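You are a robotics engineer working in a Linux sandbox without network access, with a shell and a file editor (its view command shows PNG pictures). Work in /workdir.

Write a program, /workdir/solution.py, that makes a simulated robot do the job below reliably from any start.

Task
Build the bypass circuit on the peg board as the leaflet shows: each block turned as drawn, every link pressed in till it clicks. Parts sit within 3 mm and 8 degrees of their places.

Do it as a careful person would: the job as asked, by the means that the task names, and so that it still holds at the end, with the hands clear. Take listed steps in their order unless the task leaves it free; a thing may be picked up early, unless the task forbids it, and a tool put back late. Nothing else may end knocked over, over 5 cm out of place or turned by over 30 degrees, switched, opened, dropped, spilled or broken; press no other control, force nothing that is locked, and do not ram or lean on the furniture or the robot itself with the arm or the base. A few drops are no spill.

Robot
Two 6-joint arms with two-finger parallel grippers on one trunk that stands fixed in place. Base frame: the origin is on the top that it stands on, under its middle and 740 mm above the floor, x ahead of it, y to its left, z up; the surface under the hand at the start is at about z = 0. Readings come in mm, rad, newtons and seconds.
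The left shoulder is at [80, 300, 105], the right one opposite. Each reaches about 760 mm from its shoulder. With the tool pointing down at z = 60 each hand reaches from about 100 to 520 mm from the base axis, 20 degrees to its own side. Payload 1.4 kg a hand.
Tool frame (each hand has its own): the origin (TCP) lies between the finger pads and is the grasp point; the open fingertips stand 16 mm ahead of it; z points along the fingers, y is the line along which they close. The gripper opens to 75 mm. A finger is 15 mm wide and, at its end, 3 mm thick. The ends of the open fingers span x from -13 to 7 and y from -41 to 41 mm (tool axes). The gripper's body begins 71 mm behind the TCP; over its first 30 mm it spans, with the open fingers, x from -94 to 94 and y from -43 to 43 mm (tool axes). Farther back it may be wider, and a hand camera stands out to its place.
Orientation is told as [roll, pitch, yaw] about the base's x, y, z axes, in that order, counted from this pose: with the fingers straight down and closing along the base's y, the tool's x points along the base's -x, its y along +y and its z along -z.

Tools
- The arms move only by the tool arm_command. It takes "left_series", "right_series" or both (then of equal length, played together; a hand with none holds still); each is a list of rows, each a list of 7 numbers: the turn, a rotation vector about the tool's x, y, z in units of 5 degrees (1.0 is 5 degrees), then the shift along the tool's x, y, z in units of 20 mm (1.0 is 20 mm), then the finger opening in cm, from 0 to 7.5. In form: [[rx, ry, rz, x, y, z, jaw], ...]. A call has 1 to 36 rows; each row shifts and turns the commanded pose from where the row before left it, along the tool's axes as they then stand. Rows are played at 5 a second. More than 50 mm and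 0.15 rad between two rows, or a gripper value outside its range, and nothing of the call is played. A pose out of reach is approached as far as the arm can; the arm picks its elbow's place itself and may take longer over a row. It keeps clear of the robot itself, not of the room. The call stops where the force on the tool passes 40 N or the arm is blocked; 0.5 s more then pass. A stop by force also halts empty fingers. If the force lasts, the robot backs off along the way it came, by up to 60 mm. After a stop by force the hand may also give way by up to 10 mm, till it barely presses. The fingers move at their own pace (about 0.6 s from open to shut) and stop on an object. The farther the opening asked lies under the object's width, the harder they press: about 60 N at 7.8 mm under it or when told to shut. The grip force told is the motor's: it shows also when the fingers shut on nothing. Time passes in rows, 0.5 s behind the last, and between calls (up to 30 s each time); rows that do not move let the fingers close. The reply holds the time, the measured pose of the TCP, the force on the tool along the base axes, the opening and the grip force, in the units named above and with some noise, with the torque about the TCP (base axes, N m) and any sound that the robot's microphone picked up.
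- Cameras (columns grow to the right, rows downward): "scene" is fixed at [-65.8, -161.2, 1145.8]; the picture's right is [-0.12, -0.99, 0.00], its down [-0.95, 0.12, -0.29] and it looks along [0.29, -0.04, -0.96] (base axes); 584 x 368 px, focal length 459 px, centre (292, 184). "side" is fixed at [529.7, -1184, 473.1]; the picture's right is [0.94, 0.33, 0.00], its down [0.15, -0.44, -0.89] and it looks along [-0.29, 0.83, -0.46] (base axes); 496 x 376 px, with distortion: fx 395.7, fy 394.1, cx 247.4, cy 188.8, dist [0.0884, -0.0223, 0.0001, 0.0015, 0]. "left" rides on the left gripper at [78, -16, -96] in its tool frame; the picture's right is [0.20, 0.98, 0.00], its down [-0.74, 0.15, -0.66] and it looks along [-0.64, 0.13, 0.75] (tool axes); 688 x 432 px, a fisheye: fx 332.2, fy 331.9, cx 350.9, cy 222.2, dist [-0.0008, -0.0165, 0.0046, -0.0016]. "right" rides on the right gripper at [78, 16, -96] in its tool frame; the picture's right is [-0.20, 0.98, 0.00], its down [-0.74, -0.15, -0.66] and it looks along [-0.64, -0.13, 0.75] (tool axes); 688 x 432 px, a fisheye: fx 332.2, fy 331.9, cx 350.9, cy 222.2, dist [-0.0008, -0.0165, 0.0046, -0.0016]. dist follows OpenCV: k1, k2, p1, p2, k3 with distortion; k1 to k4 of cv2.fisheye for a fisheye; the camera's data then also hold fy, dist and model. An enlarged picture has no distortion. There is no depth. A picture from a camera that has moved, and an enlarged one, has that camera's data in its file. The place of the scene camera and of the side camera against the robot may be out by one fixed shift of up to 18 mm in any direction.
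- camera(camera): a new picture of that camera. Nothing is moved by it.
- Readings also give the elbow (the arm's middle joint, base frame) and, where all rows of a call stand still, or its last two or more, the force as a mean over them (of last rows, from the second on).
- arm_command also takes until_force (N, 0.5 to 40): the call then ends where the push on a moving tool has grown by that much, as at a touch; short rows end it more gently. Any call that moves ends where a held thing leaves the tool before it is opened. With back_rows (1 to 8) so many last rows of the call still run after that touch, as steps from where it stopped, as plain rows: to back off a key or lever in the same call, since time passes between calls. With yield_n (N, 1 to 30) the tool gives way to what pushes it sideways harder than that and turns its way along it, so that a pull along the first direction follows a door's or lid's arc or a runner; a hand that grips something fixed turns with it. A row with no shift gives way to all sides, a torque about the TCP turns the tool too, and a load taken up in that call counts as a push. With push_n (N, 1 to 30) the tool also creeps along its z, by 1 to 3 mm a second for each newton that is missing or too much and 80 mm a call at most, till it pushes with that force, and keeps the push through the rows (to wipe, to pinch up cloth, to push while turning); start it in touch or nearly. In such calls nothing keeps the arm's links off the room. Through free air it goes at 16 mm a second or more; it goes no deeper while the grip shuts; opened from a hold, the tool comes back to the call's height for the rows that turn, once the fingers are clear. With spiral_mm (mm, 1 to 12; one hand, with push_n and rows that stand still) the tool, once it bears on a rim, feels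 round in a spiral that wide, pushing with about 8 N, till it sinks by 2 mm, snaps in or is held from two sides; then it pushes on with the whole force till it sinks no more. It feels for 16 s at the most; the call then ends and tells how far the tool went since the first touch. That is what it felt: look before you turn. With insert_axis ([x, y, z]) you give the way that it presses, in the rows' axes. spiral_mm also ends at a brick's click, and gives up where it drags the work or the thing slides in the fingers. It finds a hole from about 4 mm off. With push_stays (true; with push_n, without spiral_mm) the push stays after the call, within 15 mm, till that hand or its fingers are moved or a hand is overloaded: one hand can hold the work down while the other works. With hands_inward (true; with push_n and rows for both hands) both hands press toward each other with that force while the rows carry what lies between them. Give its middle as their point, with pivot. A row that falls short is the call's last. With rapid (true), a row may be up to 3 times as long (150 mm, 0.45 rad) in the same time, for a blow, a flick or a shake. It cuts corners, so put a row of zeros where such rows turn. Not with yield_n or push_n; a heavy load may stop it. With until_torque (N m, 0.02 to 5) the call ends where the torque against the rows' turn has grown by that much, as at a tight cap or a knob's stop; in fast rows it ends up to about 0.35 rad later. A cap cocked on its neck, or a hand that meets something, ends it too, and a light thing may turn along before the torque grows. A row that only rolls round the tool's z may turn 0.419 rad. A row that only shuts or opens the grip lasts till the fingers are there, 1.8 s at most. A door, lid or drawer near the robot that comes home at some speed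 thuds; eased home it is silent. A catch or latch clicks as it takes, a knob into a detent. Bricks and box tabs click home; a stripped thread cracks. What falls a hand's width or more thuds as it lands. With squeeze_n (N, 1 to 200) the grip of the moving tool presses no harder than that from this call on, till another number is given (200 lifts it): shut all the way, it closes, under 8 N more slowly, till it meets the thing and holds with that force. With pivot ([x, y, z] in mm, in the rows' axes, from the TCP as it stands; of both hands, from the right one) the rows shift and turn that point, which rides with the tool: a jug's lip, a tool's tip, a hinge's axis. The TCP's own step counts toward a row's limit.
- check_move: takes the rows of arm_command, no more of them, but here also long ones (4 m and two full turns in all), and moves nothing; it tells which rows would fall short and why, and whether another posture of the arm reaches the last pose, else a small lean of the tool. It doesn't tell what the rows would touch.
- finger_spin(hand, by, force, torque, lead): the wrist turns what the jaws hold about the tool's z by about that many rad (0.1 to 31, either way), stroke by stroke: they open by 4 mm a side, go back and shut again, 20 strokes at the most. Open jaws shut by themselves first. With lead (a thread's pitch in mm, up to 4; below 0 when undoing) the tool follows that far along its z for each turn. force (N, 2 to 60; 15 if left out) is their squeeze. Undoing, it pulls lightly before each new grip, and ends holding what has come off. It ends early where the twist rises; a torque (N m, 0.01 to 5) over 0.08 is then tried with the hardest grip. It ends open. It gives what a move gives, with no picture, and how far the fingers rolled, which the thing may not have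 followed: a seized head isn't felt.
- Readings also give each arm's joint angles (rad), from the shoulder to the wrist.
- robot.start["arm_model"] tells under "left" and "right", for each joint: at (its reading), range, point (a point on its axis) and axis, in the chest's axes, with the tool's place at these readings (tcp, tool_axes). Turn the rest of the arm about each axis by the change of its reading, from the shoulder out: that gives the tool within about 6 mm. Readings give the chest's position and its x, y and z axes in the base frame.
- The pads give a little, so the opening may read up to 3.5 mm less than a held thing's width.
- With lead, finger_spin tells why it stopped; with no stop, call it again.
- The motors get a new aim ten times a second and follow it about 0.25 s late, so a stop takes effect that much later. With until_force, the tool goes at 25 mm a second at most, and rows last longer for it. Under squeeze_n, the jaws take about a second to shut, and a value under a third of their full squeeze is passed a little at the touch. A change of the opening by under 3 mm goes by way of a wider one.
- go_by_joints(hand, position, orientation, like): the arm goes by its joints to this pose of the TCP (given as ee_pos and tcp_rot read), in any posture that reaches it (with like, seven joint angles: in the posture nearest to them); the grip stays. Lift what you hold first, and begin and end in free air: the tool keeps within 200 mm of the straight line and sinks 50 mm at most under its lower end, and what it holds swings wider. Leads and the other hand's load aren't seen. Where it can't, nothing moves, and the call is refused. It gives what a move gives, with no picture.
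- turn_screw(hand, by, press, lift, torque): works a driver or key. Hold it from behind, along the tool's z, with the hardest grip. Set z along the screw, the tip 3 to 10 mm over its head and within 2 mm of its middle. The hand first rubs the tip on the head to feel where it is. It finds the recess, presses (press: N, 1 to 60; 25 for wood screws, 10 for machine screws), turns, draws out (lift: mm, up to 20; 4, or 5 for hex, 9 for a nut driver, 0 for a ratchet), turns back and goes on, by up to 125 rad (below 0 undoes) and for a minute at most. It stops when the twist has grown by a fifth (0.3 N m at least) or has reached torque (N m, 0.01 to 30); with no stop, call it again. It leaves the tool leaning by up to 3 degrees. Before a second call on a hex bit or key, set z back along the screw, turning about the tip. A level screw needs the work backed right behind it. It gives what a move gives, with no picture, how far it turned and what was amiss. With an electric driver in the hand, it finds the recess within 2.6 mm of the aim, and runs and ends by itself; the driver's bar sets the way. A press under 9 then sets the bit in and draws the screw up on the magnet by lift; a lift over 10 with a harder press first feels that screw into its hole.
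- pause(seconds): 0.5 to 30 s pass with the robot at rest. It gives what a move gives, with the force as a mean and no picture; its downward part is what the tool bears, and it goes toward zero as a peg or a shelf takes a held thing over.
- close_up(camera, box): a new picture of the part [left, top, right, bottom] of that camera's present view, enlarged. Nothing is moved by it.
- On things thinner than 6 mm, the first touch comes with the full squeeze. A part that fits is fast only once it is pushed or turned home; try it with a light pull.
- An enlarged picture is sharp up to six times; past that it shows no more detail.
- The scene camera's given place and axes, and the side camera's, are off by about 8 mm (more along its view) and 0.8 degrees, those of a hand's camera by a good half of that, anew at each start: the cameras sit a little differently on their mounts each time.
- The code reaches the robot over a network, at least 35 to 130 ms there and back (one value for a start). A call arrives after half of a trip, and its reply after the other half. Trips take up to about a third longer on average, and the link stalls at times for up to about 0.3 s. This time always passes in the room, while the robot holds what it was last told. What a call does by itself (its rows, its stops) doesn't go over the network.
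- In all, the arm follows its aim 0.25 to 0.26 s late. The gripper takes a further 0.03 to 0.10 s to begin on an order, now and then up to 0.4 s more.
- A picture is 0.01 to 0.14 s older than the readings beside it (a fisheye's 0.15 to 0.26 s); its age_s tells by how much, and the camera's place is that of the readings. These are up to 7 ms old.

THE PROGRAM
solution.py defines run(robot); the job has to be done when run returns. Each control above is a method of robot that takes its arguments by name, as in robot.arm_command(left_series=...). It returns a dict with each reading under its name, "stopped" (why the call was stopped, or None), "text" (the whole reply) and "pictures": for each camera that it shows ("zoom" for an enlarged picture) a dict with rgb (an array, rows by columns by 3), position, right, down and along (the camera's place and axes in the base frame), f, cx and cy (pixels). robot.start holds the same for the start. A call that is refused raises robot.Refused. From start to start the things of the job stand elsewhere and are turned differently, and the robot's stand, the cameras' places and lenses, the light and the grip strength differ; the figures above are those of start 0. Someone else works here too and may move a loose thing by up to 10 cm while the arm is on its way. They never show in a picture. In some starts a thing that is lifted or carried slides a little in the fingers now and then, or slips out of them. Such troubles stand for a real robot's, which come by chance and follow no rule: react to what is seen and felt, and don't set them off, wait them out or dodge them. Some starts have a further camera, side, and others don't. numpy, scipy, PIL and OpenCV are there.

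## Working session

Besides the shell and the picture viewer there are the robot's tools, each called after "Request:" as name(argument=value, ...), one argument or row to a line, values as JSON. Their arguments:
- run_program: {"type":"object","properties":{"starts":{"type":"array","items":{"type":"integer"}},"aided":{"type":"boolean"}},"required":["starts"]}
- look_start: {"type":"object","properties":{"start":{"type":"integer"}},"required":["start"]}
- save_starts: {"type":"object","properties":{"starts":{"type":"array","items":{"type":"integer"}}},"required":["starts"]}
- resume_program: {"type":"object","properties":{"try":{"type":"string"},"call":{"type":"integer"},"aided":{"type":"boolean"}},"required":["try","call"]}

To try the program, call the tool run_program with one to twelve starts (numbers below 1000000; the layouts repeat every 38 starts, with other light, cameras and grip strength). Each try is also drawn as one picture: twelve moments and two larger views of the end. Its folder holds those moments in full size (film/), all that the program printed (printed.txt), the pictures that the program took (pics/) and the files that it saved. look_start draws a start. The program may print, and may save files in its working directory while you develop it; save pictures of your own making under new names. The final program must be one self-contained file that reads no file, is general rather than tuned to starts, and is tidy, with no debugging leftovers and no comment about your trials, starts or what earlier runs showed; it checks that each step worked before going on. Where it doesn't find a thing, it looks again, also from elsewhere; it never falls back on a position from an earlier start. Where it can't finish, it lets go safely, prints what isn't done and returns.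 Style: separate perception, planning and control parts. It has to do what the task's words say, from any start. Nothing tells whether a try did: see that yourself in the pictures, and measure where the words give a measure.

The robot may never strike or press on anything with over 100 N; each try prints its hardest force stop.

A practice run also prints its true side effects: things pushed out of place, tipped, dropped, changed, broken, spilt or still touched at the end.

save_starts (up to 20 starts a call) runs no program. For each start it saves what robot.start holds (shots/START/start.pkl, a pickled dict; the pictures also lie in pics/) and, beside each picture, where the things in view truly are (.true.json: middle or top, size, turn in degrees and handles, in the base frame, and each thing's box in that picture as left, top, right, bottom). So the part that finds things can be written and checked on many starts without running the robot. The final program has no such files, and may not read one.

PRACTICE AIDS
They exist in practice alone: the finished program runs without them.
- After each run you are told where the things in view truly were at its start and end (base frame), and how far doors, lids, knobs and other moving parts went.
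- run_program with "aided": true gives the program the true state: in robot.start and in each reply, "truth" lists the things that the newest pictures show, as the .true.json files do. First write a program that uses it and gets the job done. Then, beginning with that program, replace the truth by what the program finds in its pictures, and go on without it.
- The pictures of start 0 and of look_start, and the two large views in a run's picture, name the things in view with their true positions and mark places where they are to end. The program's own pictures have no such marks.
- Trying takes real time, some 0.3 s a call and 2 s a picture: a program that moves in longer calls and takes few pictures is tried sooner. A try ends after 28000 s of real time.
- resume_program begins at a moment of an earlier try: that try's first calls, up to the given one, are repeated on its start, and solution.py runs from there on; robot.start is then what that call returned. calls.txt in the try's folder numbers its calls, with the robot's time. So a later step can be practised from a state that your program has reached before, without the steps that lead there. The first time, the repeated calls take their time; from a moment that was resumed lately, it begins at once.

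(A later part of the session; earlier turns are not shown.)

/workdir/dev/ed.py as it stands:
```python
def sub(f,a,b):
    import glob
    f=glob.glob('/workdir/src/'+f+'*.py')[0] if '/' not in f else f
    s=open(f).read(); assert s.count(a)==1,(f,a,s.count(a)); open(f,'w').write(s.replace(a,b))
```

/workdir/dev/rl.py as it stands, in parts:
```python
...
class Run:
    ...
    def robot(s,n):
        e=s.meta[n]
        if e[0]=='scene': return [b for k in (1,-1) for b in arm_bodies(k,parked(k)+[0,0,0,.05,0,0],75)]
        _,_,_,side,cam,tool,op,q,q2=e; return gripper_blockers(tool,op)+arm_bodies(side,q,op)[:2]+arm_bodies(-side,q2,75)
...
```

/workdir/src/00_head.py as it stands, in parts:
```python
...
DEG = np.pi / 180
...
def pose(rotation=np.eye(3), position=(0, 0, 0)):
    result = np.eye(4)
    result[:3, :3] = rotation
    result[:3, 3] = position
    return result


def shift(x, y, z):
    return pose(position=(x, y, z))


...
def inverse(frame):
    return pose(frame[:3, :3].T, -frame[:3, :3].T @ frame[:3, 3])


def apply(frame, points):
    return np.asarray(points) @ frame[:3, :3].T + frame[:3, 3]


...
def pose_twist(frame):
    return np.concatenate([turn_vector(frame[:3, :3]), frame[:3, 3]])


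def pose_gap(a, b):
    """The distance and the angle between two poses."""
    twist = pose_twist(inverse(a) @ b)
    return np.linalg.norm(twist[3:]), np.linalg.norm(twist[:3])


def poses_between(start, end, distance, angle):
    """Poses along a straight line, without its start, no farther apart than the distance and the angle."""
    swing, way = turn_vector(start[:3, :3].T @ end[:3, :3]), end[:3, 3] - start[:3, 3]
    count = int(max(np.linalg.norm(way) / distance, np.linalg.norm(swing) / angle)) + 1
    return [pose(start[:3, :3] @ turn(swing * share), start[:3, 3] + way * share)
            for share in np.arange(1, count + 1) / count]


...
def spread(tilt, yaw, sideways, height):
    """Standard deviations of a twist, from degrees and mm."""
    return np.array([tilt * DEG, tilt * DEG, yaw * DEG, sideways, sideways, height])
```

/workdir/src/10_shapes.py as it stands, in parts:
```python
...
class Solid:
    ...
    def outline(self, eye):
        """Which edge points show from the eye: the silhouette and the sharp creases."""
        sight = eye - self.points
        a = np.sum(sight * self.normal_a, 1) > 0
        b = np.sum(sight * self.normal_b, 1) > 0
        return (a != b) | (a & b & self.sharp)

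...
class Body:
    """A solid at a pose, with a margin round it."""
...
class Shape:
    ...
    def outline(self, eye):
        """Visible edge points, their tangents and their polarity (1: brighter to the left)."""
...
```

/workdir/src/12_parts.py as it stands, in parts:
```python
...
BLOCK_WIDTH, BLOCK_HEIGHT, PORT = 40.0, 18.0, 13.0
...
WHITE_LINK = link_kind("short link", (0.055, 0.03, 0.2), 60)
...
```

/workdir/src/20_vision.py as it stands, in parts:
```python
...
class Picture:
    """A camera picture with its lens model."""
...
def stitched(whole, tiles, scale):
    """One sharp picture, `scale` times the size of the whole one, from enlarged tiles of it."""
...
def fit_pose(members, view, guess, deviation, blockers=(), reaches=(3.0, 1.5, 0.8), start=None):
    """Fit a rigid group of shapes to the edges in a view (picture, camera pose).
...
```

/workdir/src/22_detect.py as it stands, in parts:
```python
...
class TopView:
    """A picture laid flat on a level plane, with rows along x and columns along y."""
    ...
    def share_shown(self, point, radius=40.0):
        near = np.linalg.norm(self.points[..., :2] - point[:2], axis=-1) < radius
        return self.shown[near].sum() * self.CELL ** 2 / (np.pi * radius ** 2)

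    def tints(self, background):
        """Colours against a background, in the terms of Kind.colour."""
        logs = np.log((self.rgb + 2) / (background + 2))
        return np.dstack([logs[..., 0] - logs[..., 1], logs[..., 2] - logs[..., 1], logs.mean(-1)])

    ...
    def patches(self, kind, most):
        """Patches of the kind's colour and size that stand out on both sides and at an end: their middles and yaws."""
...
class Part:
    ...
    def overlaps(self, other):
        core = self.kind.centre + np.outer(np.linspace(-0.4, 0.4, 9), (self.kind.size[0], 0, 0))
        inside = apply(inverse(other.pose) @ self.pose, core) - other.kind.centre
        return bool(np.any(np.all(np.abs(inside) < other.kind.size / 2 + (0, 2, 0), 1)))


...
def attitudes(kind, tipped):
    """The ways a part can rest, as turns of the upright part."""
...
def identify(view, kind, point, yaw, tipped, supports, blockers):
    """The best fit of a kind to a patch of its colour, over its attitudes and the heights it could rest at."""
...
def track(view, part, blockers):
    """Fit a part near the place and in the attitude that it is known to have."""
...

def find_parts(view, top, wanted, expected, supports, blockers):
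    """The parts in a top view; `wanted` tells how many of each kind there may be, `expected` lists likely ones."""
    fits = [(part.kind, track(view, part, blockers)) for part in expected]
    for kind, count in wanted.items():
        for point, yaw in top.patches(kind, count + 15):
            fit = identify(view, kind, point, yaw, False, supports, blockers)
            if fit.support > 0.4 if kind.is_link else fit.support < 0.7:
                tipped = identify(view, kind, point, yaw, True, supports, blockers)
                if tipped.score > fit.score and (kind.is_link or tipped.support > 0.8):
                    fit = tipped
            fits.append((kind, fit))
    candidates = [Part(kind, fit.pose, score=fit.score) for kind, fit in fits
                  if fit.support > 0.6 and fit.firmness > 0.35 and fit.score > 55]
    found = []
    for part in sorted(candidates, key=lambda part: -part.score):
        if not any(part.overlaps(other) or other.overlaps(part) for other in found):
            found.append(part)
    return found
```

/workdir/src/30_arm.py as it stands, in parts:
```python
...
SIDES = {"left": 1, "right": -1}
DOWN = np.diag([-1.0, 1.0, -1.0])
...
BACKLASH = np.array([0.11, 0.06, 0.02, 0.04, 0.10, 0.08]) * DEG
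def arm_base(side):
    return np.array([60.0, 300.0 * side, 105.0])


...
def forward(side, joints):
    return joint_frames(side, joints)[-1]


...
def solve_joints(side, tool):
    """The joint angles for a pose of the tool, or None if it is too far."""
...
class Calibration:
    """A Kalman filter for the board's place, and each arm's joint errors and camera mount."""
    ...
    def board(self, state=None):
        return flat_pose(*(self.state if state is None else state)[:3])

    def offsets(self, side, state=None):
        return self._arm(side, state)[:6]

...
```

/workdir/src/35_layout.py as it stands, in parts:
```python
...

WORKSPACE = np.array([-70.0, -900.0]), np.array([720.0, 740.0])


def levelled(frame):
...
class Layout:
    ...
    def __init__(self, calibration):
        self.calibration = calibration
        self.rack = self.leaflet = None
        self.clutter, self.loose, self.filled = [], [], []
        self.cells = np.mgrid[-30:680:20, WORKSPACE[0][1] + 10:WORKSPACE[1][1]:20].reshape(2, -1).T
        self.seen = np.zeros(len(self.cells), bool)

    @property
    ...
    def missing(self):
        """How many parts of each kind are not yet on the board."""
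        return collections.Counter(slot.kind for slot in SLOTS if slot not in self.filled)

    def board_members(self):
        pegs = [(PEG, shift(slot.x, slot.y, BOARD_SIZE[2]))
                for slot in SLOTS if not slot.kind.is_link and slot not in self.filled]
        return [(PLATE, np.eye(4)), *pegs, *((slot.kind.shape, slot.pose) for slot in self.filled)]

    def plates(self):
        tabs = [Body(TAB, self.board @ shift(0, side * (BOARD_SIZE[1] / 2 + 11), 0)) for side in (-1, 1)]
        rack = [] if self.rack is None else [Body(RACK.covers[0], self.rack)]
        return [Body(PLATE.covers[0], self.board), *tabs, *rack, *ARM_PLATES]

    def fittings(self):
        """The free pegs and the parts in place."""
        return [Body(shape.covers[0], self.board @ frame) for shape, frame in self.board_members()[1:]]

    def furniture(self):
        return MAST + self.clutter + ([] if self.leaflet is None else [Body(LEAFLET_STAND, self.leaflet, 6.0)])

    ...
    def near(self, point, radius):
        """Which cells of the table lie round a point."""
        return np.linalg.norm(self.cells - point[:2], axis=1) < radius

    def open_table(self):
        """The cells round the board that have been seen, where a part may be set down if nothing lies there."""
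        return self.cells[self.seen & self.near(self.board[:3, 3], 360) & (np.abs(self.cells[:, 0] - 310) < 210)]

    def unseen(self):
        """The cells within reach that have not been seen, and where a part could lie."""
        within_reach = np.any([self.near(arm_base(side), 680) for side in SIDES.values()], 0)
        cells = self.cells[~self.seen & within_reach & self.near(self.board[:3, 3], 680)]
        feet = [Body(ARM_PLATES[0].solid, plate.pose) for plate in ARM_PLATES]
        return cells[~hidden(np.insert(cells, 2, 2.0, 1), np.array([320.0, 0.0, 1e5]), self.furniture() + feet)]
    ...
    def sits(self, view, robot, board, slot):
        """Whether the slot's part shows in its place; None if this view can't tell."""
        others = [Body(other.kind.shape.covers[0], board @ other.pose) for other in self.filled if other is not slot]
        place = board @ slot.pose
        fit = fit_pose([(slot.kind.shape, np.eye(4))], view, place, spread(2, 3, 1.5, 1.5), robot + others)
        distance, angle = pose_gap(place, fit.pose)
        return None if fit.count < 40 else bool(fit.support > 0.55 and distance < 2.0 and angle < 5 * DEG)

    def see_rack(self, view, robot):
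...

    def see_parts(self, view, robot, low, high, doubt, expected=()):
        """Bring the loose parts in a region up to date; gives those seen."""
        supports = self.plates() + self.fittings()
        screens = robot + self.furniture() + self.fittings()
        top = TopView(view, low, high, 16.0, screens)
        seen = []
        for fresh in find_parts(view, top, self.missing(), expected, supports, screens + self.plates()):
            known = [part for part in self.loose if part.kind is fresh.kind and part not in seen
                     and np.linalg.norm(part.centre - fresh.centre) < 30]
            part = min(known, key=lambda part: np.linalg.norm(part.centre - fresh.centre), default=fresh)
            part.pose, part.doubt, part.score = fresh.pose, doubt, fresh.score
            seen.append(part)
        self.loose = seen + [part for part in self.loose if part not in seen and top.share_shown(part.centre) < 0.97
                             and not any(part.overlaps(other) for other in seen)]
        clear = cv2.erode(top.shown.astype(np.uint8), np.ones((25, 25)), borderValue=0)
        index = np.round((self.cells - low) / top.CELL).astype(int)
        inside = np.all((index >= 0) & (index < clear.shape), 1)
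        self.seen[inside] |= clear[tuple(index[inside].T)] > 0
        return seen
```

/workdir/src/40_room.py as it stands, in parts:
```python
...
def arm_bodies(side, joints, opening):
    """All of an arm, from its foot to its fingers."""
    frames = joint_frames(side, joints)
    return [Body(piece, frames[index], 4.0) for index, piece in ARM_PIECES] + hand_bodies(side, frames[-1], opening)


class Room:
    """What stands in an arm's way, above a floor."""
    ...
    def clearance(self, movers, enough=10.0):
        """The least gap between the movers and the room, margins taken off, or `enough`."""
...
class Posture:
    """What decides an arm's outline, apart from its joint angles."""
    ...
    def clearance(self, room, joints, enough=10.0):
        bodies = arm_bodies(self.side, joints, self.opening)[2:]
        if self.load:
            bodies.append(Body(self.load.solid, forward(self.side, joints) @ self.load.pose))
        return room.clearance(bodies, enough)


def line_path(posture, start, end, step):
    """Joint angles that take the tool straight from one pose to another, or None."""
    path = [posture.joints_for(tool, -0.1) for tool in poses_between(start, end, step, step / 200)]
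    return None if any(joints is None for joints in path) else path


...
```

```bash
cd /workdir; cp -r src /tmp/src_018
cd dev; python3 - <<'E'
from ed import sub
# ---------------- detection
sub('22','''def find_parts(view, top, wanted, expected, supports, blockers):
    """The parts in a top view; `wanted` tells how many of each kind there may be, `expected` lists likely ones."""
    fits = [(part.kind, track(view, part, blockers)) for part in expected]
    for kind, count in wanted.items():
        for point, yaw in top.patches(kind, count + 15):
            fit = identify(view, kind, point, yaw, False, supports, blockers)
            if fit.support > 0.4 if kind.is_link else fit.support < 0.7:
                tipped = identify(view, kind, point, yaw, True, supports, blockers)
                if tipped.score > fit.score and (kind.is_link or tipped.support > 0.8):
                    fit = tipped
            fits.append((kind, fit))
    candidates = [Part(kind, fit.pose, score=fit.score) for kind, fit in fits
                  if fit.support > 0.6 and fit.firmness > 0.35 and fit.score > 55]
    found = []
''','''def recognise(view, kind, point, yaw, supports, blockers):
    """Fit a kind to a patch of its colour: upright or, where that is in doubt, tipped over."""
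    fit = identify(view, kind, point, yaw, False, supports, blockers)
    if fit.firmness > 0.3 if kind.is_link else fit.support < 0.7:
        tipped = identify(view, kind, point, yaw, True, supports, blockers)
        if tipped.score > fit.score and (kind.is_link or tipped.support > 0.8):
            return tipped
    return fit


def find_parts(view, top, wanted, known, supports, blockers):
    """The parts in a top view; `wanted` tells how many of each kind there may be, `known` lists likely ones."""
    fits = [(part.kind, track(view, part, blockers), 0.4) for part in known]
    fits += [(kind, recognise(view, kind, point, yaw, supports, blockers), 0.58 if kind is WHITE_LINK else 0.4)
             for kind, count in wanted.items() for point, yaw in top.patches(kind, count + 12)]
    ground = Room(supports)
    candidates = [Part(kind, fit.pose, score=fit.score) for kind, fit, firm in fits
                  if fit.support > 0.6 and fit.firmness > firm and fit.score > 55
                  and (not kind.is_link or ground.clearance([Body(kind.shape.covers[0], fit.pose)]) > -4)]
    found = []
''')
# ---------------- layout
sub('35','''WORKSPACE = np.array([-70.0, -900.0]), np.array([720.0, 740.0])
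''','''WORKSPACE = np.array([-70.0, -900.0]), np.array([720.0, 740.0])
SCENE_DOUBT, HAND_DOUBT = 3.0, 0.5
''')
sub('35','''        self.seen = np.zeros(len(self.cells), bool)
''','''        self.cell_doubts = np.full(len(self.cells), np.inf)   # of the best view of each cell of the table
''')
sub('35','''    def board_members(self):''','''    def uncovered(self):
        """The filled slots that no link lies on."""
        links = [(slot.x, slot.y) for slot in self.filled if slot.kind.is_link]
        return [slot for slot in self.filled
                if slot.kind.is_link or all(math.dist((slot.x, slot.y), link) > BLOCK_WIDTH for link in links)]

    def board_members(self):''')
sub('35','''        return self.cells[self.seen & self.near(self.board[:3, 3], 360) & (np.abs(self.cells[:, 0] - 310) < 210)]

    def unseen(self):
        """The cells within reach that have not been seen, and where a part could lie."""
        within_reach = np.any([self.near(arm_base(side), 680) for side in SIDES.values()], 0)
        cells = self.cells[~self.seen & within_reach & self.near(self.board[:3, 3], 680)]
''','''        return self.cells[np.isfinite(self.cell_doubts) & self.near(self.board[:3, 3], 360)
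                          & (np.abs(self.cells[:, 0] - 310) < 210)]

    def unseen(self, doubt):
        """The cells where a part could lie within reach, and that have not been seen so closely."""
        within_reach = np.any([self.near(arm_base(side), 680) for side in SIDES.values()], 0)
        cells = self.cells[(self.cell_doubts > doubt) & within_reach & self.near(self.board[:3, 3], 680)]
''')
sub('35','''        """Whether the slot's part shows in its place; None if this view can't tell."""
        others = [Body(other.kind.shape.covers[0], board @ other.pose) for other in self.filled if other is not slot]
        place = board @ slot.pose
        fit = fit_pose([(slot.kind.shape, np.eye(4))], view, place, spread(2, 3, 1.5, 1.5), robot + others)
        distance, angle = pose_gap(place, fit.pose)
        return None if fit.count < 40 else bool(fit.support > 0.55 and distance < 2.0 and angle < 5 * DEG)
''','''        """Whether the slot's part shows in its place, turned as drawn; None if this view can't tell."""
        others = [Body(other.kind.shape.covers[0], board @ other.pose) for other in self.filled if other is not slot]
        place = board @ slot.pose
        turns = attitudes(slot.kind, tipped=False)
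        fit = max((fit_pose([(slot.kind.shape, np.eye(4))], view, place @ pose(rotation), spread(2, 3, 1.5, 1.5),
                            robot + others) for rotation in turns), key=lambda fit: fit.score)
        if fit.count < 0.45 * len(slot.kind.shape.outline(apply(inverse(place), view[1][:3, 3]))[0]):
            return None
        distance, angle = pose_gap(place, fit.pose)
        return bool(fit.support > 0.55 and distance < 2.5 and angle < 6 * DEG)
''')
sub('35','''    def see_parts(self, view, robot, low, high, doubt, expected=()):
        """Bring the loose parts in a region up to date; gives those seen."""
        supports = self.plates() + self.fittings()
        screens = robot + self.furniture() + self.fittings()
        top = TopView(view, low, high, 16.0, screens)
        seen = []
        for fresh in find_parts(view, top, self.missing(), expected, supports, screens + self.plates()):
            known = [part for part in self.loose if part.kind is fresh.kind and part not in seen
                     and np.linalg.norm(part.centre - fresh.centre) < 30]
            part = min(known, key=lambda part: np.linalg.norm(part.centre - fresh.centre), default=fresh)
            part.pose, part.doubt, part.score = fresh.pose, doubt, fresh.score
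            seen.append(part)
        self.loose = seen + [part for part in self.loose if part not in seen and top.share_shown(part.centre) < 0.97
                             and not any(part.overlaps(other) for other in seen)]
        clear = cv2.erode(top.shown.astype(np.uint8), np.ones((25, 25)), borderValue=0)
        index = np.round((self.cells - low) / top.CELL).astype(int)
        inside = np.all((index >= 0) & (index < clear.shape), 1)
        self.seen[inside] |= clear[tuple(index[inside].T)] > 0
        return seen
''','''    def see_parts(self, view, robot, low, high, doubt):
        """Bring the loose parts in a region up to date; gives those seen."""
        screens = robot + self.furniture() + self.fittings()
        top = TopView(view, low, high, 16.0, screens)
        in_view = [part for part in self.loose if top.share_shown(part.centre, 15.0) > 0.4]
        seen = []
        for fresh in find_parts(view, top, self.missing(), in_view, self.plates() + self.fittings(),
                                screens + self.plates()):
            known = [part for part in self.loose if part.kind is fresh.kind and part not in seen
                     and np.linalg.norm(part.centre - fresh.centre) < 30]
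            part = min(known, key=lambda part: np.linalg.norm(part.centre - fresh.centre), default=fresh)
            part.pose, part.doubt, part.score = fresh.pose, doubt, fresh.score
            seen.append(part)
        unseen = [part for part in self.loose if part not in seen]
        self.loose = seen + unseen
        for part in unseen:
            if top.share_shown(part.centre) > 0.97 or any(part.overlaps(other) for other in seen):
                self.forget(part)
        self.cell_doubts = np.minimum(self.cell_doubts, np.where(top.shows_clearly(self.cells), doubt, np.inf))
        return seen

    def forget(self, part):
        """Give up a part's place; the table round it has to be seen anew."""
        if part in self.loose:
            self.loose.remove(part)
        self.cell_doubts[self.near(part.centre, 130 if part.score > 110 else 30)] = np.inf
''')
sub('22','''    def tints(self, background):''','''    def shows_clearly(self, places):
        """Which places (x, y) show with room for a part round them."""
        clear = cv2.erode(self.shown.astype(np.uint8), np.ones((25, 25)), borderValue=0)
        index = np.round((places - self.points[0, 0, :2]) / self.CELL).astype(int)
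        return clear[tuple(np.clip(index, 0, np.subtract(clear.shape, 1)).T)] > 0

    def tints(self, background):''')
E
cat > /workdir/src/60_control.py <<'E'
# ======================================================================
# Control: the arms and their cameras
# ======================================================================

TOUCH = 10.0
ROW_UNITS = np.array([5 * DEG] * 3 + [20] * 3)
DOWNWARD = np.array([0.0, 0.0, -1.0])


class Trouble(Exception):
    """A step didn't work out."""


class Arm:
    """One arm: where it truly is, what it holds, and the calls that move it."""

    def __init__(self, rig, name):
        self.rig, self.name, self.side = rig, name, SIDES[name]
        self.jaw = self.opening = 75.0
        self.part = self.grasp = None
        self.deliveries = 0       # how often it has set out with the held part
        self.play = np.zeros(6)
        self.motor_joints = None

    def read(self, reply):
        told = pose(Rotation.from_euler("xyz", reply[self.name + "_tcp_rot"]).as_matrix() @ DOWN,
                    reply[self.name + "_ee_pos"])
        joints = solve_joints(self.side, told)
        if joints is None:
            angles = np.array(reply[self.name + "_joint angles"])[[0, 1, 3, 4, 5, 6]] - [0, 0, 0, 0, np.pi / 2, 0]
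            joints = angles * [-self.side, 1, 1, 1, self.side, self.side]
        if self.motor_joints is not None:
            self.play = np.clip(self.play - (joints - self.motor_joints), -BACKLASH, BACKLASH)
        self.motor_joints = joints
        self.opening = reply[self.name + "_grip_width"]

    @property
    def link_joints(self):
        return self.motor_joints + self.play

    @property
    def joints(self):
        return self.link_joints + self.rig.calibration.offsets(self.side)

    @property
    def tool(self):
        return forward(self.side, self.joints)

    @property
    def camera(self):
        return self.rig.calibration.camera(self.side, self.link_joints)

    @property
    def posture(self):
        load = self.part and Body(self.part.kind.bounds, inverse(self.grasp.pose))
        return Posture(self.side, self.rig.calibration.offsets(self.side), max(self.opening, self.jaw), load)

    @property
    def load(self):
        """The held part as a list of bodies."""
        return [Body(self.part.kind.bounds, self.tool @ inverse(self.grasp.pose), 1.5)] if self.part else []

    @property
    def bodies(self):
        return arm_bodies(self.side, self.joints, self.opening) + self.load

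    def holds(self, width):
        return -3.0 < self.opening - width < 2.5

    def _play(self, twists, **options):
        """Play rows; tells whether they were stopped."""
        rows = [[*map(float, twist / ROW_UNITS), self.jaw / 10] for twist in twists]
        return bool(self.rig.call("arm_command", **{self.name + "_series": rows}, **options)["stopped"])

    def follow(self, path, force=None):
        """Go through joint angles, one row for each.  With a force, a touch ends it; tells whether one did."""
        for first in range(0, len(path), 24):
            lead = self.motor_joints - self.joints
            poses = [forward(self.side, self.motor_joints)]
            for joints in path[first:first + 24]:
                poses += poses_between(poses[-1], forward(self.side, joints + lead), 48.0, 0.145)
            twists = [pose_twist(inverse(a) @ b) for a, b in zip(poses, poses[1:])]
            stopped = any(self._play(twists[row:row + 36], **({"until_force": force} if force else {}))
                          for row in range(0, len(twists), 36))
            if self.part and not self.holds(self.grasp.width):
                raise Trouble(f"the {self.part.kind.name} slipped in the {self.name} hand")
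            if stopped and not force:
                raise Trouble(f"the {self.name} arm was stopped: {self.rig.reply['stopped']}")
            if stopped:
                return True
        return False

    def line(self, target, step=15.0, force=None):
        path = line_path(self.posture, self.tool, target, step)
        if path is None:
            raise Trouble(f"the {self.name} hand can't reach its aim")
        return self.follow(path, force)

    def advance(self, target, way, distance):
        """Go to a distance short of a pose along a direction, but not back; tells whether it met something.

        Going back would take the joints through their slack and spoil the aim.
        """
        left = (target[:3, 3] - self.tool[:3, 3]) @ way
        return self.line(shift(*(-min(distance, left - 0.2) * way)) @ target, 4.0, force=TOUCH)

    def approach(self, target, way, distances):
        """Near a pose along a direction in stages, each of which makes up for the last one's error."""
        if any(self.advance(target, way, distance) for distance in distances):
            raise Trouble(f"the {self.name} hand met something on its way")

    def set_jaw(self, opening):
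        self.jaw = float(np.clip(opening, 0, 75))
        self._play(np.zeros((2, 6)))

    def grip(self, part, grasp):
        self.set_jaw(0)
        if not self.holds(grasp.width):
            raise Trouble(f"the {self.name} hand didn't get the {part.kind.name}")
        self.part, self.grasp, self.deliveries = part, grasp, 0

    def release(self, gap):
        self.part = self.grasp = None
        self.set_jaw(self.opening + 2 * gap)

    def picture(self):
        self.rig.call("pause", seconds=0.5)
        return Picture(self.rig.call("camera", camera=self.name)["pictures"][self.name])


class Rig:
    """The robot as a whole."""

    def __init__(self, robot):
        self.robot = robot
        self.calibration = Calibration()
        self.arms = {side: Arm(self, name) for name, side in SIDES.items()}
        self.clicks = 0           # links heard going home, less those heard coming out
        self.read(robot.start)

    def read(self, reply):
        self.reply = reply
        heard = str(reply.get("heard"))
        self.clicks += ("snap" in heard or "click" in heard) - ("pop" in heard)
        for arm in self.arms.values():
            arm.read(reply)

    def call(self, name, **arguments):
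        try:
            reply = getattr(self.robot, name)(**arguments)
        except self.robot.Refused as refusal:
            raise Trouble(f"a call was refused: {refusal}") from None
        if "left_ee_pos" in reply:
            self.read(reply)
        return reply

    def scene_picture(self):
        """The scene camera's view at about a pixel to the millimetre."""
        whole = self.call("camera", camera="scene")["pictures"]["scene"]
        scale = min(4, math.ceil(whole["position"][2] / whole["f"] / 1.1))
        size = np.array(whole["rgb"].shape[1::-1]) / scale
        boxes = [[*(size * cell).tolist(), *(size * cell + size).tolist()] for cell in np.ndindex(scale, scale)]
        tiles = [self.call("close_up", camera="scene", box=corners)["pictures"]["zoom"] for corners in boxes]
        return stitched(whole, tiles, scale)


E
python3 - <<'E'
import json,glob,math
print(sorted(round(json.load(open(f))['position'][2]/json.load(open(f))['f'],2) for f in glob.glob('/workdir/shots/*/pics/000_scene.json')))
E
```

```text
[2.23, 2.27, 2.49, 2.5, 2.6, 2.7, 2.76, 2.76, 2.78, 2.8, 2.81, 2.83, 2.87, 2.9, 2.95, 2.97, 3.36, 3.51, 3.63, 4.09]
```

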